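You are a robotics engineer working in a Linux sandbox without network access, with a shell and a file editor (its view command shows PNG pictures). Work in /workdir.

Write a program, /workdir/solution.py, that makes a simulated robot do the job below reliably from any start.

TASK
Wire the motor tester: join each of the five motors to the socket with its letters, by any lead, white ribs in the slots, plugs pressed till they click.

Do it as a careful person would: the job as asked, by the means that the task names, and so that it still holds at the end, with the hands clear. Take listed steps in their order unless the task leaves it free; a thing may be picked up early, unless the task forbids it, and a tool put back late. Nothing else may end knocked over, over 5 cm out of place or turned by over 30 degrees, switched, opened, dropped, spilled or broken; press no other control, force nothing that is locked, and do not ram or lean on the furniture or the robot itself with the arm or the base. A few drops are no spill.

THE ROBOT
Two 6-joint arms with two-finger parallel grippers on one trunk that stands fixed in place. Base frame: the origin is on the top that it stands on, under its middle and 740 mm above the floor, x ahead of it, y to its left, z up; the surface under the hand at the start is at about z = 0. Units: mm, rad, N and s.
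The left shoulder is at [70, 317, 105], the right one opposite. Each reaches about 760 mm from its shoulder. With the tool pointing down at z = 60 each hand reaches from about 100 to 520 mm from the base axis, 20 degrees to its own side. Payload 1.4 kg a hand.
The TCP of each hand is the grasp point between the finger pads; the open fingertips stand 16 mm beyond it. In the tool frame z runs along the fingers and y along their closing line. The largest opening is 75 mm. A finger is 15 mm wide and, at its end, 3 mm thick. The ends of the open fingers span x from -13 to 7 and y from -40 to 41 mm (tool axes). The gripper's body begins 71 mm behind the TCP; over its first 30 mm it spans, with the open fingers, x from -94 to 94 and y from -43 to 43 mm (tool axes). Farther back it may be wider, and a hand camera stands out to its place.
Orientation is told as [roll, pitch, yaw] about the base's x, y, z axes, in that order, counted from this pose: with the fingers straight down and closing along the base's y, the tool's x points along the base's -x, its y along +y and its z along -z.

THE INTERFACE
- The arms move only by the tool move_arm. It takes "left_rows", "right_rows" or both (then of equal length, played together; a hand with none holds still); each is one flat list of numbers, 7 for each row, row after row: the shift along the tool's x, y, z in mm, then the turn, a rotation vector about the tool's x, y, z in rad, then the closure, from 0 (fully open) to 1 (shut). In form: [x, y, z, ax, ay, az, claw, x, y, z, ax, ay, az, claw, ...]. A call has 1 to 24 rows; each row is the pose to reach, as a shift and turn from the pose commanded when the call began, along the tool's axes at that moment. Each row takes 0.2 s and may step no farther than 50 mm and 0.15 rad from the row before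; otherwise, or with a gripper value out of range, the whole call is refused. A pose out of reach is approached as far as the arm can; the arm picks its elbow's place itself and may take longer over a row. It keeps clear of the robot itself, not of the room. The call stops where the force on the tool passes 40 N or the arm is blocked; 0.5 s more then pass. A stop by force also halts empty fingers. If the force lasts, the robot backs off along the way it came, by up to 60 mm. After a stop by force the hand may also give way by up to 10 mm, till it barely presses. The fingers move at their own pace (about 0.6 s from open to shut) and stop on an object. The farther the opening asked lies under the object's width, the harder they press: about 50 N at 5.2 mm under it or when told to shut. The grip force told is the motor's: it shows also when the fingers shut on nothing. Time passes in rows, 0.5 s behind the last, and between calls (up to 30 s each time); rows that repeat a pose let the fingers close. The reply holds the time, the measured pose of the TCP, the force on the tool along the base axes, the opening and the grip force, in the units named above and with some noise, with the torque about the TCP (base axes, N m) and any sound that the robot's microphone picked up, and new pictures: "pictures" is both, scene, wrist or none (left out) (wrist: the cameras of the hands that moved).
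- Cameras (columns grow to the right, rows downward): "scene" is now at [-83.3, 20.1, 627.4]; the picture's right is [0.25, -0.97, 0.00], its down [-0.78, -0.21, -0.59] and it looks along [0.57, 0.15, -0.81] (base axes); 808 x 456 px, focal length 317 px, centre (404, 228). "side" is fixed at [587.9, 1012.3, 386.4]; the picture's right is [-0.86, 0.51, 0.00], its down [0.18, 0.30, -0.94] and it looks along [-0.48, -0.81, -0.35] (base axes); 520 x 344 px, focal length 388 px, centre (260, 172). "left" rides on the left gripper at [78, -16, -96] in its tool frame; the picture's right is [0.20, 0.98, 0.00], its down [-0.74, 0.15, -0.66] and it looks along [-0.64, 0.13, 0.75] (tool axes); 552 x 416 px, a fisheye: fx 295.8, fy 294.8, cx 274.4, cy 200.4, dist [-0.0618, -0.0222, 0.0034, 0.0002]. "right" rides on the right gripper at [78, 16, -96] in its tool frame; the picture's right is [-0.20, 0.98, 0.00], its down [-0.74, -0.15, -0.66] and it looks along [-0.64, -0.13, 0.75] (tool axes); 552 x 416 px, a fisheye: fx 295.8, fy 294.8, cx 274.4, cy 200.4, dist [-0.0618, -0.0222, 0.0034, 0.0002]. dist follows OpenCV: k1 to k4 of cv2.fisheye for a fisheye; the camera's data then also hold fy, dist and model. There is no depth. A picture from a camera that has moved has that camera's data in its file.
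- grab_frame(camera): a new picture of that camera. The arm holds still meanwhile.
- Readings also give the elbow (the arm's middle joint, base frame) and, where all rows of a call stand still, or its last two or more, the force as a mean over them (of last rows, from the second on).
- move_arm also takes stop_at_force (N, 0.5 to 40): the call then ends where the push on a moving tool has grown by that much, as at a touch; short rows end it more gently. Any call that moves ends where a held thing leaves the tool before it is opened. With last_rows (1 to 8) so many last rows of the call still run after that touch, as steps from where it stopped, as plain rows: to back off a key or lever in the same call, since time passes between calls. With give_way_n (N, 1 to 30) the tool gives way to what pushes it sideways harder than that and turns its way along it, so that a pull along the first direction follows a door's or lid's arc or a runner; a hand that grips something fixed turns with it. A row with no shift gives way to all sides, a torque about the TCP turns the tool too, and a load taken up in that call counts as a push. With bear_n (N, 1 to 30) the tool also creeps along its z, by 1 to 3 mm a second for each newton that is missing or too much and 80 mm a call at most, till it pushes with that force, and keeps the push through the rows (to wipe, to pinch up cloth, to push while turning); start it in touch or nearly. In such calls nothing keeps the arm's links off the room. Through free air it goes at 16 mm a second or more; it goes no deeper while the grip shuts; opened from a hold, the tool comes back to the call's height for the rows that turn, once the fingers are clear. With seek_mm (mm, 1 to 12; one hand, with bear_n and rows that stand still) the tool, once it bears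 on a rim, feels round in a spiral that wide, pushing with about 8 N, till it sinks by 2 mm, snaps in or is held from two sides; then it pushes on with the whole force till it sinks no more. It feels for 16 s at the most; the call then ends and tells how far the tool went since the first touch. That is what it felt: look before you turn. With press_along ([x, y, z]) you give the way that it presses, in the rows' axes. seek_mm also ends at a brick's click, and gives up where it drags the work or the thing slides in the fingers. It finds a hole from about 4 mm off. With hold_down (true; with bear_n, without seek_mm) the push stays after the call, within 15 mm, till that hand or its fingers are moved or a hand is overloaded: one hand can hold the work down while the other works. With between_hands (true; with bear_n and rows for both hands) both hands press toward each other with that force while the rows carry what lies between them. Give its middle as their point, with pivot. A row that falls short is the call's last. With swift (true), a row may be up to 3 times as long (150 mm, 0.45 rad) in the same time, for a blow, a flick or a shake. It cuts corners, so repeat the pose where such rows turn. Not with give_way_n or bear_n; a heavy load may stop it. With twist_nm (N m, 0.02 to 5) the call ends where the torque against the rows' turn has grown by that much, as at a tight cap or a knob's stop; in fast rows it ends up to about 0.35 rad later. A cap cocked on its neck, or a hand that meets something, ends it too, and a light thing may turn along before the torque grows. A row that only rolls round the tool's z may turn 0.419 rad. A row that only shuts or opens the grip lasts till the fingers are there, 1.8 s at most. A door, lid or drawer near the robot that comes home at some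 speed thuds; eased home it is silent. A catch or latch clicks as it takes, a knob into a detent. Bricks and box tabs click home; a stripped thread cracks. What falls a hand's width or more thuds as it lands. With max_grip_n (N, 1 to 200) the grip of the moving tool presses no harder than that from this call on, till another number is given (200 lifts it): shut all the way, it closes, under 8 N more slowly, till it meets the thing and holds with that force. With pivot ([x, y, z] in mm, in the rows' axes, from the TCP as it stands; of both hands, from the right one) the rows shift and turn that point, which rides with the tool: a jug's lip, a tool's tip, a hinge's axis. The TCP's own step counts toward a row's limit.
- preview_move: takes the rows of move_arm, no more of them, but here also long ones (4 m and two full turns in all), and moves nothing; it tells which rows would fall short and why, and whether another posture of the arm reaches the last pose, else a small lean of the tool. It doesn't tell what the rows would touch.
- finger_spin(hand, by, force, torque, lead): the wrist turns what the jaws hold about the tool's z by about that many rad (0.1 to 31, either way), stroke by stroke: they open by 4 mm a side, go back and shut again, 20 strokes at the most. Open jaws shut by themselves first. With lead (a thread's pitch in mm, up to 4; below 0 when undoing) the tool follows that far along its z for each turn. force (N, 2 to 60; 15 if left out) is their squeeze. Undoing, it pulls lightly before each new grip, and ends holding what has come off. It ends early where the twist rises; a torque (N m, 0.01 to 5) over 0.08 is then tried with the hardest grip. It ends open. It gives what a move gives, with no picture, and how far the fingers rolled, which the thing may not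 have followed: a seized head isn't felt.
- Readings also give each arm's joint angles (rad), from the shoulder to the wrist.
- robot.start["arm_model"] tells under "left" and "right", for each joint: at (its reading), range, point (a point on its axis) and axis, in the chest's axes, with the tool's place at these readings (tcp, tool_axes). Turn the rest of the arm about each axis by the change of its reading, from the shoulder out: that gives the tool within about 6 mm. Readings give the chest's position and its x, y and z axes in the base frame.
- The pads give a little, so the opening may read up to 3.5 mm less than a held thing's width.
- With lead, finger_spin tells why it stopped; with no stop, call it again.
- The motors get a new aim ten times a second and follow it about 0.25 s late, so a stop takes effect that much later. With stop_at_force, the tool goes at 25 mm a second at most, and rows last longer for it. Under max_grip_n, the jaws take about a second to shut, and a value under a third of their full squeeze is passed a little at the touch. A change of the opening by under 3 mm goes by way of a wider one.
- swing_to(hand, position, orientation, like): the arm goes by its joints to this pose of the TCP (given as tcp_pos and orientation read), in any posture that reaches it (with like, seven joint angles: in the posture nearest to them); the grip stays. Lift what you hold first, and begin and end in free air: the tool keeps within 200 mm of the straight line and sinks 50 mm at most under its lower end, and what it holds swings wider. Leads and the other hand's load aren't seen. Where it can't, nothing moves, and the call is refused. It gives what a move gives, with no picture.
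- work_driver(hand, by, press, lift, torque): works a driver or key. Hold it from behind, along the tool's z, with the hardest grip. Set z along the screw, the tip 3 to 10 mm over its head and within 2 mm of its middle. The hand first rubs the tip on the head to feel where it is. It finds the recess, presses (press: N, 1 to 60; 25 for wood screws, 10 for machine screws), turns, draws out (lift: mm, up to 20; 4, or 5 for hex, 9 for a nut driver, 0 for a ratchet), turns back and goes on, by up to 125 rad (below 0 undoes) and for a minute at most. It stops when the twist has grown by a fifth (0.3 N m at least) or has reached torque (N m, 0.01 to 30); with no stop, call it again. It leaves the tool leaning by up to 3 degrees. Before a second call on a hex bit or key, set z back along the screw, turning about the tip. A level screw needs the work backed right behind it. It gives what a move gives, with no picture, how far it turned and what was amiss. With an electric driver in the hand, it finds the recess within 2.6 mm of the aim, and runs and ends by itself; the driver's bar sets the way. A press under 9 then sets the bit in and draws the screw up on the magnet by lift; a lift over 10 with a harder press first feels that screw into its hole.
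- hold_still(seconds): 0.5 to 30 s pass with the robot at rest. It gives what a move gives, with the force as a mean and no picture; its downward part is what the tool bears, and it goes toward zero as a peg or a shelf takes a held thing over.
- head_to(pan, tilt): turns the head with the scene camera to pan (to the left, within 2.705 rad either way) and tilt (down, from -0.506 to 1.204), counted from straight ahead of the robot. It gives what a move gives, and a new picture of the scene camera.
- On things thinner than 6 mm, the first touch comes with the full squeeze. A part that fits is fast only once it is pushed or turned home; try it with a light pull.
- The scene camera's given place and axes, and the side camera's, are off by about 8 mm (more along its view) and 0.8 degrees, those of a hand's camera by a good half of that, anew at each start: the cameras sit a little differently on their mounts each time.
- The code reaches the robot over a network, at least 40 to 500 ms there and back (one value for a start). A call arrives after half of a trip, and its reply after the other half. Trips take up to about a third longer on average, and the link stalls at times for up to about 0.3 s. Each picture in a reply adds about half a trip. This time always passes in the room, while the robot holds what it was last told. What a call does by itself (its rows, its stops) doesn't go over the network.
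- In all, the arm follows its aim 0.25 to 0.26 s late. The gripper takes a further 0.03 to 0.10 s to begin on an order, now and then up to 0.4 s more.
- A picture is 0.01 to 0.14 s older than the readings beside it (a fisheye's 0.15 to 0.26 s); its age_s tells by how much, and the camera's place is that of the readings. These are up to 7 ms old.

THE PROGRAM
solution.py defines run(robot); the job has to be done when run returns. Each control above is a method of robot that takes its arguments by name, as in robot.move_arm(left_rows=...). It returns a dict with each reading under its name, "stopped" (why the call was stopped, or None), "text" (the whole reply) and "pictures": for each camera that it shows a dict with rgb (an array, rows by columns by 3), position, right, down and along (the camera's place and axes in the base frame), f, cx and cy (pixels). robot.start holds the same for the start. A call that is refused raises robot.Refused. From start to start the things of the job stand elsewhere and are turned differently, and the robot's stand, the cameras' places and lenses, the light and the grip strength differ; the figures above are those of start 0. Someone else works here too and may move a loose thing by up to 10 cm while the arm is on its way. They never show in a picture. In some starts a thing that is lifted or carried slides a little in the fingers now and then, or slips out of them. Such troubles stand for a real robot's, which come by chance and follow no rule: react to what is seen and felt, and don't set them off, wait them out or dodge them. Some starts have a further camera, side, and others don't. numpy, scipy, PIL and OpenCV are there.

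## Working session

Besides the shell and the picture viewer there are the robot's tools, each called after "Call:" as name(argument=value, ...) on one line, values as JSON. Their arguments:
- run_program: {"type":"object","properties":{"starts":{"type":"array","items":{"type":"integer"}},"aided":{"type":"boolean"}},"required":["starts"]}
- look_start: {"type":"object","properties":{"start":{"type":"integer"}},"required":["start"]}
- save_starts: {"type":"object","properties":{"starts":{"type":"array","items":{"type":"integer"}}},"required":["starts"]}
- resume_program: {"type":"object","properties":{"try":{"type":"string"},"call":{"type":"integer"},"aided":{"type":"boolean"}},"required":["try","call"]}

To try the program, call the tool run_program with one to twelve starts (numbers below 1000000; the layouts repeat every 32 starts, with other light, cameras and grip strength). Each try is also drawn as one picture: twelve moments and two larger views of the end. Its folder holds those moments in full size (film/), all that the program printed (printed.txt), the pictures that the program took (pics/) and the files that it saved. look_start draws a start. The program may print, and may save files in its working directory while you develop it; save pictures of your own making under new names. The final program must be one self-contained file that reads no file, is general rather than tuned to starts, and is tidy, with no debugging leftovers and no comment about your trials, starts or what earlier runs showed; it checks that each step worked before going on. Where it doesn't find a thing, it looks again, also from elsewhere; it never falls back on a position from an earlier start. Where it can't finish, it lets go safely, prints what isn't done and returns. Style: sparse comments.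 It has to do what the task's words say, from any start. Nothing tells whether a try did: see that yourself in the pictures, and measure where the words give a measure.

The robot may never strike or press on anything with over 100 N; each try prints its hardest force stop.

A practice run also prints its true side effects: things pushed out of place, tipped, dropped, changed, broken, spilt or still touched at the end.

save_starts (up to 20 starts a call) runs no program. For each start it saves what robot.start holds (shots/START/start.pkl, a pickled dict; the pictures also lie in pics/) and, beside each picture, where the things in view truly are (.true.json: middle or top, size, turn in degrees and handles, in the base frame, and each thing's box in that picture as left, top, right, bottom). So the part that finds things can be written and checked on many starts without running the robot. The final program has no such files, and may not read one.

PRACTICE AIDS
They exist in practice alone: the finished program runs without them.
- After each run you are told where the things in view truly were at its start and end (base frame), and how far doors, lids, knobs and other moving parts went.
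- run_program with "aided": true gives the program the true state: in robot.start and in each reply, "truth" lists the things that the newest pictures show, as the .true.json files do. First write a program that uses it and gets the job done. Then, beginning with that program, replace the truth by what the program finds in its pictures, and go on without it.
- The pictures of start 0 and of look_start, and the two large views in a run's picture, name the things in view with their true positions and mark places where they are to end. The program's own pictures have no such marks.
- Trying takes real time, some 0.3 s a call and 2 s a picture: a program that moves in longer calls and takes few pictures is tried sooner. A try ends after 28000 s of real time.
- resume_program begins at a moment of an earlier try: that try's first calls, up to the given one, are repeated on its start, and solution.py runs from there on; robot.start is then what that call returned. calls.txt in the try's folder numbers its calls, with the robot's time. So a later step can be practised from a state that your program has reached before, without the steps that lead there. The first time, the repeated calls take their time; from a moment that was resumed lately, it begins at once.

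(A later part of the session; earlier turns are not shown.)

Call:
run_program(starts=[45,63,65,66,68,69,73,74,75,76,90,92], aided=true)

```text
start 45: the program ran to its end; ended at 998 s after 358 calls; force stops 1, the hardest at 40 N; side effects: none; picture: runs/040_start45/film.png
truly, at the start (base frame, mm): red-plugged lead middle [224.0, 618.0, 3.0]; red lead plug middle [166.0, 527.0, 6.0], turned -21.0 degrees; red lead plug middle [207.0, 511.0, 6.0], turned -21.0 degrees; blue-plugged lead middle [297.0, 615.0, 3.0]; blue lead plug middle [251.0, 518.0, 6.0], turned -14.0 degrees; blue lead plug middle [293.0, 507.0, 6.0], turned -14.0 degrees; green-plugged lead middle [387.0, 618.0, 3.0]; green lead plug middle [408.0, 512.0, 6.0], turned 23.0 degrees; green lead plug middle [449.0, 529.0, 6.0], turned 23.0 degrees; yellow-plugged lead middle [94.0, 28.0, 3.0]; yellow lead plug middle [71.0, 134.0, 6.0], turned -180.0 degrees; yellow lead plug middle [115.0, 134.0, 6.0], turned -180.0 degrees; orange-plugged lead middle [349.0, -68.0, 3.0]; orange lead plug middle [355.0, 41.0, 6.0], turned 165.0 degrees; orange lead plug middle [397.0, 29.0, 6.0], turned 165.0 degrees; ring gear middle [290.0, -265.0, 14.0], turned -90.0 degrees
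truly, at the end (base frame, mm): red-plugged lead middle [347.0, 376.0, 85.0]; red lead plug middle [242.0, 370.0, 48.0], turned -90.0 degrees; red lead plug middle [352.0, 340.0, 69.0], turned -90.0 degrees; blue-plugged lead middle [310.0, 266.0, 60.0]; blue lead plug middle [242.0, 320.0, 49.0], turned -90.0 degrees; blue lead plug middle [352.0, 200.0, 70.0], turned -90.0 degrees; green-plugged lead middle [285.0, 379.0, 87.0]; green lead plug middle [242.0, 271.0, 50.0], turned -92.0 degrees; green lead plug middle [352.0, 410.0, 69.0], turned -90.0 degrees; yellow-plugged lead middle [320.0, 144.0, 59.0]; yellow lead plug middle [242.0, 220.0, 49.0], turned -89.0 degrees; yellow lead plug middle [352.0, 130.0, 69.0], turned -90.0 degrees; orange-plugged lead middle [337.0, 191.0, 66.0]; orange lead plug middle [242.0, 170.0, 49.0], turned -90.0 degrees; orange lead plug middle [352.0, 270.0, 69.0], turned -90.0 degrees; ring gear middle [290.0, -265.0, 14.0], turned -90.0 degrees
open []
seated 10 t 996.8

start 63: the program ran to its end; ended at 905 s after 344 calls; force stops 0; side effects: none; picture: runs/040_start63/film.png
truly, at the start (base frame, mm): red-plugged lead middle [171.0, 530.0, 3.0]; red lead plug middle [99.0, 450.0, 6.0], turned -30.0 degrees; red lead plug middle [139.0, 426.0, 6.0], turned -29.0 degrees; blue-plugged lead middle [215.0, 601.0, 4.0]; blue lead plug middle [241.0, 497.0, 6.0], turned 25.0 degrees; blue lead plug middle [281.0, 514.0, 6.0], turned 26.0 degrees; green-plugged lead middle [382.0, 597.0, 3.0]; green lead plug middle [392.0, 489.0, 6.0], turned 17.0 degrees; green lead plug middle [434.0, 502.0, 6.0], turned 17.0 degrees; yellow-plugged lead middle [104.0, -48.0, 3.0]; yellow lead plug middle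 [134.0, 56.0, 6.0], turned 152.0 degrees; yellow lead plug middle [173.0, 35.0, 6.0], turned 152.0 degrees; orange-plugged lead middle [427.0, -78.0, 3.0]; orange lead plug middle [368.0, 13.0, 6.0], turned -159.0 degrees; orange lead plug middle [409.0, 29.0, 6.0], turned -159.0 degrees; ring gear middle [290.0, -265.0, 14.0], turned -90.0 degrees
truly, at the end (base frame, mm): red-plugged lead middle [319.0, 334.0, 75.0]; red lead plug middle [242.0, 270.0, 49.0], turned -89.0 degrees; red lead plug middle [352.0, 410.0, 69.0], turned -90.0 degrees; blue-plugged lead middle [338.0, 285.0, 75.0]; blue lead plug middle [242.0, 320.0, 48.0], turned -89.0 degrees; blue lead plug middle [352.0, 200.0, 69.0], turned -89.0 degrees; green-plugged lead middle [335.0, 399.0, 78.0]; green lead plug middle [242.0, 370.0, 48.0], turned -89.0 degrees; green lead plug middle [352.0, 340.0, 69.0], turned -90.0 degrees; yellow-plugged lead middle [307.0, 130.0, 70.0]; yellow lead plug middle [242.0, 220.0, 48.0], turned -90.0 degrees; yellow lead plug middle [352.0, 130.0, 69.0], turned -90.0 degrees; orange-plugged lead middle [340.0, 194.0, 69.0]; orange lead plug middle [242.0, 170.0, 49.0], turned -91.0 degrees; orange lead plug middle [352.0, 270.0, 69.0], turned -90.0 degrees; ring gear middle [290.0, -265.0, 14.0], turned -90.0 degrees
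open []
seated 10 t 904.4

start 65: the program ran to its end; ended at 939 s after 345 calls; force stops 0; side effects: none; picture: runs/040_start65/film.png
truly, at the start (base frame, mm): red-plugged lead middle [229.0, 604.0, 3.0]; red lead plug middle [185.0, 516.0, 6.0], turned -32.0 degrees; red lead plug middle [223.0, 493.0, 6.0], turned -32.0 degrees; blue-plugged lead middle [281.0, 654.0, 3.0]; blue lead plug middle [251.0, 550.0, 6.0], turned -5.0 degrees; blue lead plug middle [294.0, 546.0, 6.0], turned -5.0 degrees; green-plugged lead middle [385.0, 628.0, 3.0]; green lead plug middle [360.0, 523.0, 6.0], turned -2.0 degrees; green lead plug middle [404.0, 522.0, 6.0], turned -2.0 degrees; yellow-plugged lead middle [135.0, 48.0, 3.0]; yellow lead plug middle [85.0, 144.0, 6.0], turned -164.0 degrees; yellow lead plug middle [127.0, 156.0, 6.0], turned -164.0 degrees; orange-plugged lead middle [297.0, -102.0, 3.0]; orange lead plug middle [317.0, 5.0, 6.0], turned 158.0 degrees; orange lead plug middle [358.0, -12.0, 6.0], turned 158.0 degrees; ring gear middle [290.0, -265.0, 14.0], turned -90.0 degrees
truly, at the end (base frame, mm): red-plugged lead middle [346.0, 380.0, 80.0]; red lead plug middle [242.0, 370.0, 48.0], turned -90.0 degrees; red lead plug middle [352.0, 340.0, 69.0], turned -90.0 degrees; blue-plugged lead middle [310.0, 266.0, 58.0]; blue lead plug middle [242.0, 320.0, 48.0], turned -93.0 degrees; blue lead plug middle [352.0, 200.0, 70.0], turned -90.0 degrees; green-plugged lead middle [285.0, 380.0, 90.0]; green lead plug middle [242.0, 270.0, 50.0], turned -93.0 degrees; green lead plug middle [352.0, 410.0, 69.0], turned -89.0 degrees; yellow-plugged lead middle [307.0, 132.0, 69.0]; yellow lead plug middle [242.0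, 220.0, 48.0], turned -91.0 degrees; yellow lead plug middle [352.0, 130.0, 69.0], turned -90.0 degrees; orange-plugged lead middle [339.0, 192.0, 66.0]; orange lead plug middle [242.0, 170.0, 48.0], turned -90.0 degrees; orange lead plug middle [352.0, 270.0, 69.0], turned -90.0 degrees; ring gear middle [290.0, -265.0, 14.0], turned -90.0 degrees
open []
seated 10 t 938.8

start 66: the program ran to its end; ended at 1148 s after 434 calls; force stops 1, the hardest at 40 N; side effects: none; picture: runs/040_start66/film.png
truly, at the start (base frame, mm): red-plugged lead middle [256.0, 494.0, 3.0]; red lead plug middle [187.0, 412.0, 6.0], turned -29.0 degrees; red lead plug middle [225.0, 391.0, 6.0], turned -29.0 degrees; blue-plugged lead middle [337.0, 539.0, 3.0]; blue lead plug middle [275.0, 450.0, 6.0], turned -28.0 degrees; blue lead plug middle [315.0, 434.0, 6.0], turned -22.0 degrees; green-plugged lead middle [497.0, 502.0, 3.0]; green lead plug middle [438.0, 411.0, 6.0], turned -22.0 degrees; green lead plug middle [478.0, 395.0, 6.0], turned -22.0 degrees; yellow-plugged lead middle [188.0, -124.0, 3.0]; yellow lead plug middle [122.0, -38.0, 6.0], turned -154.0 degrees; yellow lead plug middle [161.0, -19.0, 6.0], turned -154.0 degrees; orange-plugged lead middle [340.0, -168.0, 3.0]; orange lead plug middle [276.0, -81.0, 6.0], turned -155.0 degrees; orange lead plug middle [316.0, -62.0, 6.0], turned -155.0 degrees; ring gear middle [290.0, -365.0, 14.0], turned -90.0 degrees
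truly, at the end (base frame, mm): red-plugged lead middle [339.0, 294.0, 79.0]; red lead plug middle [242.0, 270.0, 49.0], turned -90.0 degrees; red lead plug middle [352.0, 240.0, 69.0], turned -90.0 degrees; blue-plugged lead middle [339.0, 185.0, 79.0]; blue lead plug middle [242.0, 220.0, 49.0], turned -91.0 degrees; blue lead plug middle [352.0, 100.0, 69.0], turned -90.0 degrees; green-plugged lead middle [282.0, 284.0, 91.0]; green lead plug middle [242.0, 170.0, 48.0], turned -90.0 degrees; green lead plug middle [352.0, 310.0, 69.0], turned -90.0 degrees; yellow-plugged lead middle [307.0, 33.0, 74.0]; yellow lead plug middle [242.0, 120.0, 48.0], turned -91.0 degrees; yellow lead plug middle [352.0, 30.0, 69.0], turned -90.0 degrees; orange-plugged lead middle [342.0, 93.0, 71.0]; orange lead plug middle [242.0, 70.0, 48.0], turned -90.0 degrees; orange lead plug middle [352.0, 170.0, 69.0], turned -90.0 degrees; ring gear middle [290.0, -365.0, 14.0], turned -90.0 degrees
open []
seated 10 t 1147.9

start 68: the program ran to its end; ended at 916 s after 357 calls; force stops 0; side effects: none; picture: runs/040_start68/film.png
truly, at the start (base frame, mm): red-plugged lead middle [153.0, 595.0, 3.0]; red lead plug middle [140.0, 487.0, 6.0], turned 5.0 degrees; red lead plug middle [183.0, 491.0, 6.0], turned 5.0 degrees; blue-plugged lead middle [280.0, 627.0, 3.0]; blue lead plug middle [228.0, 532.0, 6.0], turned -17.0 degrees; blue lead plug middle [270.0, 520.0, 6.0], turned -17.0 degrees; green-plugged lead middle [416.0, 626.0, 3.0]; green lead plug middle [379.0, 525.0, 6.0], turned -9.0 degrees; green lead plug middle [423.0, 518.0, 6.0], turned -9.0 degrees; yellow-plugged lead middle [46.0, -63.0, 3.0]; yellow lead plug middle [74.0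, 42.0, 6.0], turned 154.0 degrees; yellow lead plug middle [113.0, 22.0, 6.0], turned 154.0 degrees; orange-plugged lead middle [223.0, -99.0, 3.0]; orange lead plug middle [210.0, 9.0, 6.0], turned 175.0 degrees; orange lead plug middle [254.0, 5.0, 6.0], turned 175.0 degrees; ring gear middle [240.0, -265.0, 14.0], turned -90.0 degrees
truly, at the end (base frame, mm): red-plugged lead middle [286.0, 397.0, 77.0]; red lead plug middle [192.0, 370.0, 48.0], turned -90.0 degrees; red lead plug middle [302.0, 340.0, 69.0], turned -90.0 degrees; blue-plugged lead middle [293.0, 280.0, 67.0]; blue lead plug middle [192.0, 320.0, 48.0], turned -90.0 degrees; blue lead plug middle [302.0, 200.0, 69.0], turned -90.0 degrees; green-plugged lead middle [273.0, 332.0, 71.0]; green lead plug middle [192.0, 270.0, 48.0], turned -89.0 degrees; green lead plug middle [302.0, 410.0, 69.0], turned -90.0 degrees; yellow-plugged lead middle [255.0, 133.0, 69.0]; yellow lead plug middle [192.0, 220.0, 48.0], turned -90.0 degrees; yellow lead plug middle [302.0, 130.0, 69.0], turned -89.0 degrees; orange-plugged lead middle [292.0, 195.0, 69.0]; orange lead plug middle [192.0, 170.0, 48.0], turned -90.0 degrees; orange lead plug middle [302.0, 270.0, 69.0], turned -91.0 degrees; ring gear middle [240.0, -265.0, 14.0], turned -90.0 degrees
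open []
seated 10 t 915.8

start 69: the program ran to its end; ended at 999 s after 407 calls; force stops 0; side effects: none; picture: runs/040_start69/film.png
truly, at the start (base frame, mm): red-plugged lead middle [48.0, 638.0, 3.0]; red lead plug middle [85.0, 536.0, 6.0], turned 32.0 degrees; red lead plug middle [122.0, 560.0, 6.0], turned 32.0 degrees; blue-plugged lead middle [198.0, 654.0, 3.0]; blue lead plug middle [179.0, 548.0, 6.0], turned 2.0 degrees; blue lead plug middle [223.0, 549.0, 6.0], turned 2.0 degrees; green-plugged lead middle [362.0, 684.0, 3.0]; green lead plug middle [323.0, 582.0, 6.0], turned -10.0 degrees; green lead plug middle [366.0, 575.0, 6.0], turned -10.0 degrees; yellow-plugged lead middle [96.0, 71.0, 3.0]; yellow lead plug middle [58.0, 172.0, 6.0], turned -171.0 degrees; yellow lead plug middle [101.0, 179.0, 6.0], turned -171.0 degrees; orange-plugged lead middle [244.0, -13.0, 3.0]; orange lead plug middle [216.0, 92.0, 6.0], turned -177.0 degrees; orange lead plug middle [260.0, 94.0, 6.0], turned -177.0 degrees; wiring chart middle [546.0, 229.0, 133.0], turned -89.0 degrees
truly, at the end (base frame, mm): red-plugged lead middle [287.0, 445.0, 77.0]; red lead plug middle [192.0, 420.0, 48.0], turned -90.0 degrees; red lead plug middle [302.0, 390.0, 70.0], turned -89.0 degrees; blue-plugged lead middle [289.0, 333.0, 75.0]; blue lead plug middle [192.0, 370.0, 48.0], turned -90.0 degrees; blue lead plug middle [302.0, 250.0, 70.0], turned -91.0 degrees; green-plugged lead middle [272.0, 375.0, 92.0]; green lead plug middle [192.0, 320.0, 48.0], turned -90.0 degrees; green lead plug middle [302.0, 460.0, 69.0], turned -91.0 degrees; yellow-plugged lead middle [322.0, 153.0, 54.0]; yellow lead plug middle [258.0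, 206.0, 22.0], turned -104.0 degrees; yellow lead plug middle [302.0, 180.0, 69.0], turned -90.0 degrees; orange-plugged lead middle [290.0, 242.0, 67.0]; orange lead plug middle [192.0, 220.0, 48.0], turned -91.0 degrees; orange lead plug middle [302.0, 320.0, 69.0], turned -91.0 degrees; ring gear middle [240.0, -215.0, 14.0], turned -90.0 degrees
open ['ZR']
CRASH
seated 9 t 998.4

start 73: the program ran to its end; ended at 931 s after 336 calls; force stops 0; side effects: none; picture: runs/040_start73/film.png
truly, at the start (base frame, mm): red-plugged lead middle [133.0, 528.0, 3.0]; red lead plug middle [77.0, 436.0, 6.0], turned -19.0 degrees; red lead plug middle [118.0, 421.0, 6.0], turned -19.0 degrees; blue-plugged lead middle [223.0, 607.0, 3.0]; blue lead plug middle [244.0, 501.0, 6.0], turned 23.0 degrees; blue lead plug middle [285.0, 518.0, 6.0], turned 23.0 degrees; green-plugged lead middle [392.0, 638.0, 3.0]; green lead plug middle [362.0, 534.0, 6.0], turned -5.0 degrees; green lead plug middle [406.0, 530.0, 6.0], turned -5.0 degrees; yellow-plugged lead middle [103.0, 20.0, 3.0]; yellow lead plug middle [83.0, 127.0, 6.0], turned 179.0 degrees; yellow lead plug middle [127.0, 126.0, 6.0], turned 179.0 degrees; orange-plugged lead middle [379.0, -62.0, 3.0]; orange lead plug middle [364.0, 45.0, 6.0], turned 176.0 degrees; orange lead plug middle [408.0, 42.0, 6.0], turned 176.0 degrees; ring gear middle [290.0, -265.0, 14.0], turned -90.0 degrees
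truly, at the end (base frame, mm): red-plugged lead middle [280.0, 384.0, 90.0]; red lead plug middle [242.0, 270.0, 48.0], turned -90.0 degrees; red lead plug middle [352.0, 410.0, 69.0], turned -89.0 degrees; blue-plugged lead middle [338.0, 285.0, 76.0]; blue lead plug middle [242.0, 320.0, 48.0], turned -90.0 degrees; blue lead plug middle [352.0, 200.0, 69.0], turned -91.0 degrees; green-plugged lead middle [340.0, 382.0, 86.0]; green lead plug middle [242.0, 370.0, 48.0], turned -90.0 degrees; green lead plug middle [352.0, 340.0, 70.0], turned -89.0 degrees; yellow-plugged lead middle [308.0, 130.0, 71.0]; yellow lead plug middle [242.0, 220.0, 48.0], turned -91.0 degrees; yellow lead plug middle [352.0, 130.0, 69.0], turned -90.0 degrees; orange-plugged lead middle [340.0, 193.0, 68.0]; orange lead plug middle [242.0, 170.0, 48.0], turned -91.0 degrees; orange lead plug middle [352.0, 270.0, 69.0], turned -90.0 degrees; ring gear middle [290.0, -265.0, 14.0], turned -90.0 degrees
open []
seated 10 t 930.5

start 74: the program ran to its end; ended at 978 s after 368 calls; force stops 0; side effects: none; picture: runs/040_start74/film.png
truly, at the start (base frame, mm): red-plugged lead middle [107.0, 504.0, 3.0]; red lead plug middle [106.0, 396.0, 6.0], turned 11.0 degrees; red lead plug middle [149.0, 404.0, 6.0], turned 11.0 degrees; blue-plugged lead middle [233.0, 548.0, 3.0]; blue lead plug middle [266.0, 445.0, 6.0], turned 29.0 degrees; blue lead plug middle [304.0, 467.0, 6.0], turned 29.0 degrees; green-plugged lead middle [399.0, 550.0, 3.0]; green lead plug middle [362.0, 448.0, 6.0], turned -8.0 degrees; green lead plug middle [406.0, 442.0, 6.0], turned -8.0 degrees; yellow-plugged lead middle [72.0, -66.0, 3.0]; yellow lead plug middle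 [85.0, 42.0, 6.0], turned 161.0 degrees; yellow lead plug middle [126.0, 28.0, 6.0], turned 161.0 degrees; orange-plugged lead middle [184.0, -118.0, 3.0]; orange lead plug middle [169.0, -11.0, 6.0], turned 176.0 degrees; orange lead plug middle [213.0, -14.0, 6.0], turned 176.0 degrees; ring gear middle [290.0, -315.0, 14.0], turned -90.0 degrees
truly, at the end (base frame, mm): red-plugged lead middle [323.0, 280.0, 70.0]; red lead plug middle [242.0, 220.0, 48.0], turned -90.0 degrees; red lead plug middle [352.0, 360.0, 69.0], turned -90.0 degrees; blue-plugged lead middle [338.0, 235.0, 75.0]; blue lead plug middle [242.0, 270.0, 48.0], turned -90.0 degrees; blue lead plug middle [352.0, 150.0, 69.0], turned -90.0 degrees; green-plugged lead middle [338.0, 345.0, 78.0]; green lead plug middle [242.0, 320.0, 49.0], turned -90.0 degrees; green lead plug middle [352.0, 290.0, 69.0], turned -90.0 degrees; yellow-plugged lead middle [313.0, 83.0, 60.0]; yellow lead plug middle [242.0, 170.0, 49.0], turned -91.0 degrees; yellow lead plug middle [352.0, 80.0, 69.0], turned -91.0 degrees; orange-plugged lead middle [337.0, 143.0, 65.0]; orange lead plug middle [242.0, 120.0, 48.0], turned -90.0 degrees; orange lead plug middle [352.0, 220.0, 69.0], turned -90.0 degrees; ring gear middle [290.0, -315.0, 14.0], turned -90.0 degrees
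open []
seated 10 t 976.9

start 75: the program ran to its end; ended at 1166 s after 443 calls; force stops 0; side effects: none; picture: runs/040_start75/film.png
truly, at the start (base frame, mm): red-plugged lead middle [162.0, 540.0, 3.0]; red lead plug middle [102.0, 451.0, 6.0], turned -22.0 degrees; red lead plug middle [143.0, 434.0, 6.0], turned -22.0 degrees; blue-plugged lead middle [264.0, 597.0, 3.0]; blue lead plug middle [260.0, 489.0, 6.0], turned 10.0 degrees; blue lead plug middle [303.0, 496.0, 6.0], turned 10.0 degrees; green-plugged lead middle [414.0, 643.0, 3.0]; green lead plug middle [343.0, 561.0, 6.0], turned -29.0 degrees; green lead plug middle [382.0, 539.0, 6.0], turned -29.0 degrees; yellow-plugged lead middle [153.0, 53.0, 3.0]; yellow lead plug middle [76.0, 129.0, 6.0], turned -146.0 degrees; yellow lead plug middle [113.0, 153.0, 6.0], turned -146.0 degrees; orange-plugged lead middle [420.0, -73.0, 3.0]; orange lead plug middle [372.0, 25.0, 6.0], turned -166.0 degrees; orange lead plug middle [415.0, 36.0, 6.0], turned -166.0 degrees; ring gear middle [290.0, -265.0, 14.0], turned -90.0 degrees
truly, at the end (base frame, mm): red-plugged lead middle [298.0, 350.0, 60.0]; red lead plug middle [242.0, 270.0, 48.0], turned -90.0 degrees; red lead plug middle [352.0, 410.0, 69.0], turned -90.0 degrees; blue-plugged lead middle [299.0, 266.0, 57.0]; blue lead plug middle [242.0, 320.0, 48.0], turned -90.0 degrees; blue lead plug middle [352.0, 200.0, 69.0], turned -90.0 degrees; green-plugged lead middle [310.0, 380.0, 58.0]; green lead plug middle [242.0, 370.0, 48.0], turned -91.0 degrees; green lead plug middle [352.0, 340.0, 69.0], turned -90.0 degrees; yellow-plugged lead middle [319.0, 145.0, 58.0]; yellow lead plug middle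 [242.0, 220.0, 48.0], turned -89.0 degrees; yellow lead plug middle [352.0, 130.0, 69.0], turned -90.0 degrees; orange-plugged lead middle [337.0, 192.0, 66.0]; orange lead plug middle [242.0, 170.0, 49.0], turned -90.0 degrees; orange lead plug middle [352.0, 270.0, 69.0], turned -91.0 degrees; ring gear middle [290.0, -265.0, 14.0], turned -90.0 degrees
open []
seated 10 t 1165.2

start 76: the program ran to its end; ended at 894 s after 350 calls; force stops 0; side effects: none; picture: runs/040_start76/film.png
truly, at the start (base frame, mm): red-plugged lead middle [115.0, 573.0, 3.0]; red lead plug middle [153.0, 472.0, 6.0], turned 32.0 degrees; red lead plug middle [190.0, 496.0, 6.0], turned 32.0 degrees; blue-plugged lead middle [229.0, 608.0, 3.0]; blue lead plug middle [241.0, 501.0, 6.0], turned 18.0 degrees; blue lead plug middle [283.0, 515.0, 6.0], turned 18.0 degrees; green-plugged lead middle [396.0, 633.0, 3.0]; green lead plug middle [360.0, 531.0, 6.0], turned -8.0 degrees; green lead plug middle [403.0, 524.0, 6.0], turned -8.0 degrees; yellow-plugged lead middle [193.0, -50.0, 3.0]; yellow lead plug middle [195.0, 58.0, 6.0], turned 167.0 degrees; yellow lead plug middle [238.0, 49.0, 6.0], turned 167.0 degrees; orange-plugged lead middle [276.0, -58.0, 3.0]; orange lead plug middle [288.0, 49.0, 6.0], turned 162.0 degrees; orange lead plug middle [329.0, 36.0, 6.0], turned 162.0 degrees; ring gear middle [290.0, -265.0, 14.0], turned -90.0 degrees
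truly, at the end (base frame, mm): red-plugged lead middle [335.0, 373.0, 59.0]; red lead plug middle [242.0, 370.0, 48.0], turned -90.0 degrees; red lead plug middle [352.0, 340.0, 69.0], turned -89.0 degrees; blue-plugged lead middle [337.0, 284.0, 72.0]; blue lead plug middle [242.0, 320.0, 48.0], turned -90.0 degrees; blue lead plug middle [352.0, 200.0, 69.0], turned -90.0 degrees; green-plugged lead middle [287.0, 384.0, 92.0]; green lead plug middle [242.0, 270.0, 48.0], turned -90.0 degrees; green lead plug middle [351.0, 410.0, 70.0], turned -90.0 degrees; yellow-plugged lead middle [309.0, 131.0, 71.0]; yellow lead plug middle [242.0, 220.0, 48.0], turned -90.0 degrees; yellow lead plug middle [352.0, 130.0, 69.0], turned -90.0 degrees; orange-plugged lead middle [339.0, 192.0, 67.0]; orange lead plug middle [242.0, 170.0, 48.0], turned -90.0 degrees; orange lead plug middle [352.0, 270.0, 69.0], turned -90.0 degrees; ring gear middle [290.0, -265.0, 14.0], turned -90.0 degrees
open []
seated 10 t 894.1

start 90: the program ran to its end; ended at 1106 s after 380 calls; force stops 0; side effects: none; picture: runs/040_start90/film.png
truly, at the start (base frame, mm): red-plugged lead middle [218.0, 611.0, 4.0]; red lead plug middle [192.0, 507.0, 6.0], turned -3.0 degrees; red lead plug middle [236.0, 503.0, 6.0], turned -2.0 degrees; blue-plugged lead middle [249.0, 546.0, 3.0]; blue lead plug middle [206.0, 449.0, 6.0], turned -11.0 degrees; blue lead plug middle [248.0, 436.0, 6.0], turned -12.0 degrees; green-plugged lead middle [397.0, 599.0, 3.0]; green lead plug middle [354.0, 500.0, 6.0], turned -12.0 degrees; green lead plug middle [397.0, 491.0, 6.0], turned -12.0 degrees; yellow-plugged lead middle [169.0, 18.0, 4.0]; yellow lead plug middle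 [100.0, 100.0, 6.0], turned -150.0 degrees; yellow lead plug middle [139.0, 122.0, 6.0], turned -150.0 degrees; orange-plugged lead middle [248.0, -99.0, 3.0]; orange lead plug middle [228.0, 7.0, 6.0], turned 179.0 degrees; orange lead plug middle [272.0, 7.0, 6.0], turned 179.0 degrees; ring gear middle [290.0, -315.0, 14.0], turned -90.0 degrees
truly, at the end (base frame, mm): red-plugged lead middle [338.0, 321.0, 60.0]; red lead plug middle [242.0, 320.0, 48.0], turned -90.0 degrees; red lead plug middle [352.0, 290.0, 69.0], turned -90.0 degrees; blue-plugged lead middle [338.0, 234.0, 75.0]; blue lead plug middle [242.0, 270.0, 48.0], turned -90.0 degrees; blue lead plug middle [352.0, 150.0, 69.0], turned -90.0 degrees; green-plugged lead middle [294.0, 336.0, 82.0]; green lead plug middle [242.0, 220.0, 48.0], turned -90.0 degrees; green lead plug middle [352.0, 360.0, 69.0], turned -89.0 degrees; yellow-plugged lead middle [300.0, 128.0, 60.0]; yellow lead plug middle [241.0, 170.0, 48.0], turned -90.0 degrees; yellow lead plug middle [352.0, 80.0, 69.0], turned -90.0 degrees; orange-plugged lead middle [343.0, 142.0, 75.0]; orange lead plug middle [242.0, 120.0, 49.0], turned -90.0 degrees; orange lead plug middle [352.0, 220.0, 69.0], turned -90.0 degrees; ring gear middle [290.0, -315.0, 14.0], turned -90.0 degrees
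open []
seated 10 t 1105.1

start 92: the program ran to its end; ended at 1507 s after 479 calls; force stops 0; side effects: none; picture: runs/040_start92/film.png
truly, at the start (base frame, mm): red-plugged lead middle [116.0, 571.0, 3.0]; red lead plug middle [122.0, 464.0, 6.0], turned 15.0 degrees; red lead plug middle [164.0, 475.0, 6.0], turned 15.0 degrees; blue-plugged lead middle [293.0, 550.0, 4.0]; blue lead plug middle [262.0, 446.0, 6.0], turned -5.0 degrees; blue lead plug middle [306.0, 442.0, 6.0], turned -3.0 degrees; green-plugged lead middle [346.0, 581.0, 4.0]; green lead plug middle [369.0, 477.0, 6.0], turned 25.0 degrees; green lead plug middle [411.0, 492.0, 6.0], turned 24.0 degrees; yellow-plugged lead middle [137.0, -112.0, 3.0]; yellow lead plug middle [102.0, -10.0, 6.0], turned -173.0 degrees; yellow lead plug middle [146.0, -4.0, 6.0], turned -173.0 degrees; orange-plugged lead middle [223.0, -120.0, 3.0]; orange lead plug middle [257.0, -17.0, 6.0], turned 150.0 degrees; orange lead plug middle [295.0, -39.0, 6.0], turned 150.0 degrees; ring gear middle [290.0, -315.0, 14.0], turned -90.0 degrees
truly, at the end (base frame, mm): red-plugged lead middle [284.0, 326.0, 60.0]; red lead plug middle [352.0, 290.0, 69.0], turned -89.0 degrees; red lead plug middle [242.0, 320.0, 48.0], turned -90.0 degrees; blue-plugged lead middle [295.0, 190.0, 72.0]; blue lead plug middle [242.0, 270.0, 48.0], turned -90.0 degrees; blue lead plug middle [352.0, 150.0, 69.0], turned -90.0 degrees; green-plugged lead middle [294.0, 591.0, 5.0]; green lead plug middle [400.0, 497.0, 8.0], turned -142.0 degrees; green lead plug middle [171.0, 518.0, 6.0], turned 131.0 degrees; yellow-plugged lead middle [294.0, 385.0, 42.0]; yellow lead plug middle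 [353.0, 360.0, 70.0], turned -90.0 degrees; yellow lead plug middle [304.0, 532.0, 6.0], turned -24.0 degrees; orange-plugged lead middle [339.0, 142.0, 75.0]; orange lead plug middle [242.0, 120.0, 49.0], turned -91.0 degrees; orange lead plug middle [352.0, 220.0, 69.0], turned -90.0 degrees; ring gear middle [290.0, -315.0, 14.0], turned -90.0 degrees
seated 7 t 1504.9
```

```bash
cd /workdir && W=220 ./T 040 69 92 66 75 90 45 | uniq -c | cut -c5- | head -70; tail -22 runs/040_start69/log.txt | cut -c1-220
```

```text
  1 ### 69
  1 b[m0] t82 c31 P3<-1 279 8 y-151 t90> G7.36 s95r2 unusable !! lies badly
  1 o[] t257 c97 P2 G0.56 s90r0 s90<13 -226 6 y-177 t90> s90 short[44.9 -216.1 193.8] !! the held thing left the tool
  1 y[m4] t851 c326 P3 G1.3 s85r3 s85<-15 -268 8 y-42 t90>k-10 s85r3 wt14> t18 t18 t17 t17 s-12r3 s-27r3 m0.6#150 s-26r3 m0.66#151 m1 s-28r3 m0.62#152 m1 s-27r3 m0.68#153 m1 s-29r3 m0.61#154 m1 l.1 NO[-2 -1 -0] s-29r3 m0.66#
  1 y[m4] t948 c366 P0 !! out of reach
  1 y[m4] t949 c367 P0 !! out of reach
  1 y[m4] t951 c368 P0 !! out of reach
  1 y[m4] t952 c369 P0 !! out of reach
  1 y[m4] t953 c370 P0 !! out of reach
  1 y[m4] t955 c371 P0 !! out of reach
  1 y[m4] t956 c372 P0 !! out of reach
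  1 y[m4] t957 c373 P0 !! out of reach
  1 y[m4] t959 c374 P0 !! out of reach
  1 y[m4] t961 c375 P0 !! out of reach
  1 y[m4] t962 c376 P0 !! out of reach
  1 y[m4] t963 c377 P0 !! out of reach
  1 y[m4] t965 c378 P0 !! out of reach
  1 y[m4] t966 c379 P0 !! out of reach
  1 y[m4] t968 c380 P0 !! out of reach
  1 y[m4] t970 c381 P0 !! out of reach
  1 y[m4] t971 c382 P0 !! out of reach
  1 y[m4] t972 c383 P0 !! out of reach
  1 y[m4] t974 c384 P0 !! out of reach
  1 y[m4] t975 c385 P0 !! out of reach
  1 y[m4] t976 c386 P0 !! out of reach
  1 y[m4] t978 c387 P0 !! out of reach
  1 y[m4] t979 c388 P0 !! out of reach
  1 y[m4] t980 c389 P0 !! out of reach
  1 y[m4] t982 c390 P0 !! out of reach
  1 y[m4] t983 c391 P0 !! out of reach
  1 y[m4] t984 c392 P0 !! out of reach
  1 y[m4] t985 c393 P0 !! out of reach
  1 y[m4] t986 c394 P0 !! out of reach
  1 y[m4] t987 c395 P0 !! out of reach
  1 y[m4] t989 c396 P0 !! out of reach
  1 y[m4] t990 c397 P0 !! out of reach
  1 y[m4] t991 c398 P0 !! out of reach
  1 y[m4] t992 c399 P0 !! out of reach
  1 y[m4] t993 c400 P0 !! out of reach
  1 y[m4] t994 c401 P0 !! out of reach
  1 y[m4] t996 c402 P0 !! out of reach
  1 y[m4] t997 c403 P0 !! out of reach
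  1 y[m4] t998 c404 P0 Traceback (most recent call last): File "solution.py", line 1932, in run job.park() ~~~~~~~~^^ File "solution.py", line 1922, in park self.arm.travel(self.arm.eased(pose(leaning([-1, -1], 0), (-40, 290
  1 ### 92
  1 b[m0] t93 c30 P1<-8 245 10 y-118 t90> G3.39 s85r1 !! lies badly
  1 g[] t451 c151 P8 G2.31 s-60r0 s-60<138 208 6 y-112 t89>k-10 !! something is in the way of the hand
  1 g[] t517 c167 P8 G3.39 s-50r0 s-50<138 208 6 y-113 t89>k10 !! something is in the way of the hand
  1 g[] t586 c183 P4<138 208 6 y-114 t90> G2.75 s-65r0 fetch [1.2 .6 3.1] [14.5 0 16.3] 70 -20 14.9 lay [88.3 235.3 17.2] [.6 -.7 .3] !! had to be laid elsewhere
  1 g[] t634 c197 P4<101 219 6 y-153 t90> G1.72 s-60r0 fetch [.2 2 .3] [16 -0 11] 85 0 14.9 lay [87.9 291.9 16.8] [.7 -.7 .1] !! had to be laid elsewhere
  1 r[m0] t760 c235 P3 G0.92 s70r1 s70<-22 271 8 y-149 t90>k10 s70r1 short[58.2 174.3 57.6] !! the held thing left the tool
  1 r[m0 b0] t899 c279 P0 !! the fingers stand 1.9 mm1 apart lay [3.3 293 35.7] [-.4 .8 .4] POP
  1 r[b0] t958 c300 P3 G0.4 s65r1 s65<-35 313 9 y95 t88> s65r1 wt55> s25r1 m4 l4.2 NO[-2 -3 -8] s42r1 !! is held the wrong way lay [-164.9 262.3 46.8] [-.7 .6 .4]
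  1 r[m0] t1105 c350 P3 G3.21 s90r2 s100<-77 205 9 y164 t90> s100r2 !! is held the wrong way lay [-90.1 226.6 20] [-.6 .8 -.2]
  1 y[] t1274 c404 P2 G0.59 s90r0 s90<-195 -230 6 y-173 t90> s90 + wt27> s29 thr[-85 258] s29 m3 l3.1 NO[-3 0 -12] s31 m3 l3.8 NO[-4 0 -12] s32 s30 m2S l3.0 NO[-3 0 -13] thr[-85 255] s30 m1 l2.9 NO[-4 -0 -14] s31 s30 m2S l.6
  1 y[m0] t1499 c476 P0 END seated 7 t 1504.9
  1 ### 66
  1 b[m0] t79 c29 P1<-14 250 10 y-118 t90> G6.97 s100r1 unusable !! lies badly
  1 o[m4] t297 c111 P1<-29 -233 10 y-70 t90> G3.96 s75r3 !! lies badly
  1 o[m4] t350 c131 P2 G3.37 s70r3 s70<-25 -204 9 y-73 t89>k-20 !! something is in the way of the hand
  1 o[m4] t378 c141 P1<-25 -203 9 y-75 t89> G4.78 s80r3 !! lies badly
  1 g[] t712 c269 P2<141 241 6 y-22 t90> G0.78 s85r0 short
  1 g[m0] t802 c301 P3 G0.88 s70r1 s70<-18 276 8 y-158 t90>k10 s70r1 short[63.3 171.2 58.2] !! the held thing left the tool
  1 == None [] t 1097.2 call 412 rise9/0.53 rise6/0.56 rise0/0.00#195 review 0 [] {'b1': -.6, 'm3': -.5, 'b4': -.1, 'm2': .8, 'b0': -.2, 'm1': .0, 'm0': -2.3, 'b2': -1.6, 'm4': 3.1, 'b3': -.5}
  1 == None [] t 1129.8 call 426 rise9/0.57 rise7/0.57 rise0/0.00#225 review 0 [] {'b1': .2, 'm3': .0, 'b4': .4, 'm2': 2.4, 'b0': -.7, 'm1': -.1, 'm0': -2.6, 'b2': -1.1, 'm4': 3.1, 'b3': -.6}
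  1 == None [] t 1143.4 call 431 END seated 10 t 1147.9
  1 ### 75
  1 b[m0] t96 c34 P3 G2.44 s70r3 s70<15 300 8 y-144 t90>k10 !! something is in the way of the hand
  1 b[m0] t135 c46 P3 G2.7 s85r1 s85<15 300 8 y169 t90> !! something is in the way of the hand
  1 b[m0] t212 c73 P3 G2.11 s-55r1 s-55<9 310 9 y124 t85>k10 s-55r1 m0.29#31 V2 v s3r1 m1 l1.0 NO[-0 0 -1] s0r1 s1r1 m2S l.8 NO[6 2 -1] s1r1 m1 l1.2 NO[-0 0 -1] s1r1 s3r1 m1S l1.1 NO[6 1 -1] s3r1 m1 l1.3 NO[-0 0 -1] s4r1 s3r
  1 == None [] t 1116.4 call 421 rise-3/0.43#189 rise1/0.52 review 0 [] {'b1': -.8, 'm3': -.1, 'b4': 1.6, 'm2': .8, 'b0': -1.0, 'm1': .8, 'm0': -2.3, 'b2': .7, 'm4': .2, 'b3': 5.3}
== ('yellow', ('motor', 4), ('box', 3), -1) [('motor', 4)] t 994.8 call 401
  !! out of reach
== ('yellow', ('motor', 4), ('box', 3), -1) [('motor', 4)] t 996.1 call 402
  !! out of reach
== ('yellow', ('motor', 4), ('box', 3), -1) [('motor', 4)] t 997.2 call 403
  !! out of reach
== ('yellow', ('motor', 4), ('box', 3), -1) [('motor', 4)] t 998.4 call 404
Traceback (most recent call last):
  File "solution.py", line 1932, in run
    job.park()
    ~~~~~~~~^^
  File "solution.py", line 1922, in park
    self.arm.travel(self.arm.eased(pose(leaning([-1, -1], 0), (-40, 290, 240))), 240)
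    ~~~~~~~~~~~~~~~^^^^^^^^^^^^^^^^^^^^^^^^^^^^^^^^^^^^^^^^^^^^^^^^^^^^^^^^^^^^^^^^^^
  File "solution.py", line 950, in travel
    self.go(poses + [G], step=[45] * len(poses) + [25], turn=0.14, **options)
    ~~~~~~~^^^^^^^^^^^^^^^^^^^^^^^^^^^^^^^^^^^^^^^^^^^^^^^^^^^^^^^^^^^^^^^^^^
  File "solution.py", line 906, in go
    raise Blocked('out of reach')
<run_path>.Blocked: out of reach

END seated 9 t 998.4
```

```bash
cd /workdir && W=900 ./L 040 69 | grep "t851"; n=$(grep -n "t 948" runs/040_start69/log.txt | head -1 | cut -d: -f1); sed -n "$((n-22)),$((n+3))p" runs/040_start69/log.txt | cut -c1-250; sed -n 1,62p src/s4_arm.py
```

```text
y[m4] t851 c326 P3 G1.3 s85r3 s85<-15 -268 8 y-42 t90>k-10 H16,10s85r3 wt14> t18 t18 t17 t17 H-9,20s-12r3 H-13,18s-27r3 m0.6#150 H-16,23s-26r3 m0.66#151 m H-16,22s-28r3 m0.62#152 m H-17,23s-27r3 m0.68#153 m H-16,22s-29r3 m0.61#154 m l.1 NO[-2 -1 -0] H-17,23s-29r3 m0.66#155 H-16,22s-27r3 m0.66#156 H-16,22s-27r3 m0.41#157 mS#158 mS#159 mS l.2 NO[1 -1 -0] !! out of reach lay [-100.2 -203.8 24.1] [.7 .5 -.5]
    go q [ 847. -154. 2266. 1358. 1805. -642.] way [  0.  10.  -5.   2. -10.   6.] lag [  3.8   9.7  -3.2  10.2 -24.2   8.3] err [0.3 1.9 1.9] 
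    go q [ 706. -288. 2347. 1324. 1812. -789.] way [-144. -118.   92.  -15.   35. -146.] lag [-7.4 -5.4 30.4  5.6 34.  -7.9] err [ 2.3 -7.8 -0.6] 
    go q [ 766. -215. 2319. 1353. 1830. -727.] way [ 64.  67. -28.  26.   8.  68.] lag [11.3  3.5 -2.8  7.8 -3.8 13.9] err [1.2 1.7 0.5] 
   fix 7 [ 0.7 -0.1 -0.4 -0.  -0.2 -0.1] call 361
  held [-16.1   2.6  21.9] -27 3 0.41 w 11.5 31.0 <[-57. -49.  59.] y-91 t8> <[  55. -140.   69.] y-90 t0> T[-18.  -0.  22.]
      snap 157
  miss [1.2 3.1 2.6] (0, 16, 0)
    go q [ 774. -225. 2319. 1348. 1807. -717.] way [  9.  -5.   0.  -3. -11.   6.] lag [ 12.  -15.7  10.9 -12.  -12.   10.4] err [-1.4 -1.3 -0.6] 
   fix 7 [ 0.4 -0.4 -0.1 -0.1  0.  -0. ] call 362
  held [-16.1   2.6  21.9] -27 3 0.38 w 11.5 30.8 <[-59. -54.  58.] y-90 t9> <[  55. -140.   69.] y-90 t0> T[-18.   0.  22.]
      snap 158
  miss [-1.  -1.9  1.3] (0, 16, 0)
    go q [ 767. -210. 2313. 1353. 1816. -737.] way [-1.  7. -2.  4. 10. -5.] lag [ 6.3 -5.4  1.7  7.6  3.6  5.2] err [ 1.3 -0.  -0.2] 
   fix 7 [-0.2  0.   0.1 -0.2 -0.1  0.3] call 363
  held [-16.1   2.6  21.9] -27 3 0.38 w 11.5 30.7 <[-57. -53.  59.] y-91 t8> <[  55. -140.   69.] y-90 t0> T[-18.   0.  21.]
      snap 159
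  miss [ 0.2 -0.7  1.7] (0, 16, 0)
  light 0.2 [-1.1, -0.3, 4.9]
  pressed False [ 1.  -1.1 -0.2] [-1.1, -0.3, 4.9] <[-57. -53.  57.] y-91 t8> <[  55. -140.   69.] y-90 t0>
    go q [ 762. -228. 2269. 1403. 1819. -726.] way [ -0. -12. -40.  52.   0.  -0.] lag [  6.6 -18.   -2.7  18.   -4.2   6. ] err [ 1.8 -0.9 -1.1] 
  !! out of reach
  lay [-100.2 -203.8   24.1] [ 0.7  0.5 -0.5]
== ('yellow', ('motor', 4), ('box', 3), -1) [('motor', 4)] t 948.5 call 366
  !! out of reach
== ('yellow', ('motor', 4), ('box', 3), -1) [('motor', 4)] t 949.6 call 367
  !! out of reach
# ---------------------------------------------------------------- the arm
JOINTS = [0, 1, 3, 4, 5, 6]
FRICTION = np.array([5.0, 9.0, 10.0, 7.0, 7.0, 7.0]) / 1000
STIFFNESS = np.array([80.0, 80, 80, 10, 10, 10]) * 1000
MASSES = [(1, 0.8), (1, 0.4), (2, 0.5), (2, 0.4), (3, 0.4), (5, 0.9)]
AHEAD = np.array([0, 0.45, 1.26, 1.45, np.pi / 2, 0])
LEAST_BEND, MOST_RECLINE = 0.6, 0.9


class Chain:
    """The left arm's kinematics as its motors read them, in the base frame."""

    def __init__(self, start):
        model, chest = start['arm_model']['left'], np.array(start['chest position'], float)
        self.zero, self.range, self.points, self.axes = (np.array(model[k], float)[JOINTS] for k in ('at', 'range', 'point', 'axis'))
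        self.points += chest
        self.axes /= norm(self.axes, axis=1, keepdims=True)
        self.tool = pose(axes(np.array(model['tool_axes'][0]), model['tool_axes'][2]), chest + model['tcp'])

    def links(self, q):
        M, A, P = np.eye(4), [], []
        for axis, point, angle in zip(self.axes, self.points, q - self.zero):
            A.append(M[:3, :3] @ axis)
            P.append(M[:3, :3] @ point + M[:3, 3])
            R = rot(axis * angle)
            M = M @ pose(R, point - R @ point)
        return M @ self.tool, np.array(A), np.array(P)

    def forward(self, q):
        return self.links(q)[0]

    def inverse(self, G, q):
        """Joint angles near q that give G, whatever the joints' ranges; None if there are none."""
        for _ in range(40):
            M, A, P = self.links(q)
            miss = np.r_[(G[:3, 3] - M[:3, 3]) / 200, rotvec(G[:3, :3] @ M[:3, :3].T)]
            if np.abs(miss).max() < 1e-4:
                return q
            J = np.vstack([np.cross(A, M[:3, 3] - P).T / 200, A.T])
            step = np.linalg.solve(J.T @ J + 1e-4 * np.eye(6), J.T @ miss)
            q = q + step * min(1, 0.5 / np.abs(step).max())
        return None

    def seed(self, G):
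        """Joint angles to start the search for G from."""
        out = np.arctan2(*(G[:3, 3] - self.points[0])[1::-1])
        return np.array([-out, 0.2, 1.9, 1.2, np.pi / 2, (np.arctan2(G[1, 0], G[0, 0]) - out) % (2 * np.pi) - np.pi])

    def room(self, q):
        """How much nearer (mm) the hand may come to its own arm and that arm's foot."""
        M, _, (base, shoulder, elbow, *_) = self.links(q)
        lens, bracket, palm = apply(M, [[78, -16, -96], [55, -16, -120], [-30, 0, -50]])
        foot = base * [1, 1, 0]
        return min(norm(lens - shoulder) - 70, from_segment(bracket, shoulder, elbow) - 84,
                   from_segment(palm, foot, foot + 105 * UP) - 129, from_segment(palm, foot + [0, -60, 40], foot + [0, 60, 40]) - 118)

    def slack(self, q):
        """Distance of the joints from their nearest stop, from a nearly straight elbow and from leaning far back."""
        return min((q - self.range[:, 0]).min(), (self.range[:, 1] - q).min(), q[..., 2].min() - LEAST_BEND,
                   q[..., 1].min() + MOST_RECLINE)

    def load(self, q):
```

```bash
cd /workdir && W=700 ./L 040 92 | tail -16; W=900 ./L 040 75 | sed -n 5,8p
```

```text
g[] t451 c151 P8 G2.31 s-60r0 s-60<138 208 6 y-112 t89>k-10 !! something is in the way of the hand
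g[] t517 c167 P8 G3.39 s-50r0 s-50<138 208 6 y-113 t89>k10 !! something is in the way of the hand
g[] t586 c183 P4<138 208 6 y-114 t90> G2.75 s-65r0 fetch [1.2 .6 3.1] [14.5 0 16.3] 70 -20 14.9 lay [88.3 235.3 17.2] [.6 -.7 .3] laid [-.3 -.1 2.7] T[14 0 19] !! had to be laid elsewhere
g[] t634 c197 P4<101 219 6 y-153 t90> G1.72 s-60r0 fetch [.2 2 .3] [16 -0 11] 85 0 14.9 lay [87.9 291.9 16.8] [.7 -.7 .1] laid [.5 .1 6.9] T[16 0 11] !! had to be laid elsewhere
r[] t682 c210 P2 G1.32 s80r0 s85<-133 255 6 y17 t90>k10 H14,14s85 wt12> H-3,20s3 thr[-85 258] H-3,21s2 m m l3.7 OK
r[m0] t760 c235 P3 G0.92 s70r1 s70<-22 271 8 y-149 t90>k10 H16,16s70r1 short 22.32143507020727 stopped in row 7 (left hand): the held thing left the tool [58.2 174.3 57.6] !! stopped in row 7 (left hand): the held thing left the tool
r[m0] t824 c255 P3 G0.84 s65r1 s70<51 182 17 y165 t74> H14,11s70r1 wt16> H-8,21s-3r1 m l3.4 OK
r[m0 b0] t899 c279 P0 !! the fingers stand 1.9 mm apart lay [3.3 293 35.7] [-.4 .8 .4] POP laid [-1.5 -.2 -.5] T[25 4 40]
r[b0 m0] t924 c288 P0 rise0/0.00#121 rise0/0.00#125 review 1 [('motor', 0)] {'b1': 4.2, 'm3': 1.4, 'b4': -.2, 'm2': -.7, 'b0': 1.3, 'm0': .0}
r[b0] t958 c300 P3 G0.4 s65r1 s65<-35 313 9 y95 t88> H8,16s65r1 wt55> H-12,19s25r1 m m m m l4.2 NO[-2 -3 -8] H-15,25s42r1 !! is held the wrong way lay [-164.9 262.3 46.8] [-.7 .6 .4] laid [-.1 .2 -1.3] T[-11 0 17]
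r[b0] t1055 c332 P0 POP H1,20s-1 thr[-85 255] H1,20s0 m m l3.6 OK
r[m0] t1105 c350 P3 G3.21 s90r2 s100<-77 205 9 y164 t90> H19,10s100r2 !! is held the wrong way lay [-90.1 226.6 20] [-.6 .8 -.2] laid [.8 -1.4 2.5] T[18 -1 12]
r[m0] t1164 c367 P3 G0.78 s-55r0 s-55<-104 235 15 y97 t47>k-10 H-13,13s-56 V2 v H-1,17s-3 m l3.5 OK
r[m0 b0] t1240 c391 P0 POP H-2,19s-1 m l3.4 OK
y[] t1274 c404 P2 G0.59 s90r0 s90<-195 -230 6 y-173 t90> H17,11s90 + wt27> H5,19s29 thr[-85 258] H5,20s29 m m m l3.1 NO[-3 0 -12] H3,24s31 m m m l3.8 NO[-4 0 -12] H3,24s32 H3,24s30 mS mS l3.0 NO[-3 0 -13] thr[-85 255] H3,24s30 m l2.9 NO[-4 -0 -14] H3,24s31 H2,24s30 mS mS l.6 NO[6 2 -1] thr[-70 285] H3,24s31 m l3.3 OK
y[m0] t1499 c476 P0 END seated 7 t 1504.9
b[m0] t173 c58 P0 POP H-2,18s0 thr[-85 255] H-1,18s0 m l3.5 OK
b[m0] t212 c73 P3 G2.11 s-55r1 s-55<9 310 9 y124 t85>k10 H-10,18s-55r1 m0.29#31 V2 v H5,23s3r1 m l1.0 NO[-0 0 -1] H5,24s0r1 H5,24s1r1 mS mS l.8 NO[6 2 -1] H5,24s1r1 m l1.2 NO[-0 0 -1] H5,24s1r1 H5,24s3r1 mS l1.1 NO[6 1 -1] H5,24s3r1 m l1.3 NO[-0 0 -1] H5,24s4r1 H5,24s3r1 mS l.6 NO[-3 -0 -1] H5,24s3r1 H5,24s3r1 mS l.4 NO[-3 -0 -0] H5,24s3r1 H5,24s4r1 mS mS mS l2.1 NO[-4 -0 -6] H5,23s3r1 m l1.4 NO[-0 0 -1] H5,24s4r3 m m l4.0 OK
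b[m0 b1] t423 c157 P0 POP H-2,19s-4 m l3.8 OK
o[] t457 c172 P2 G0.47 s95r0 s95<118 -234 6 y-166 t90> H17,11s95 wt12> H-2,20s5 thr[-85 -258] H-2,20s4 m l4.1 OK
```

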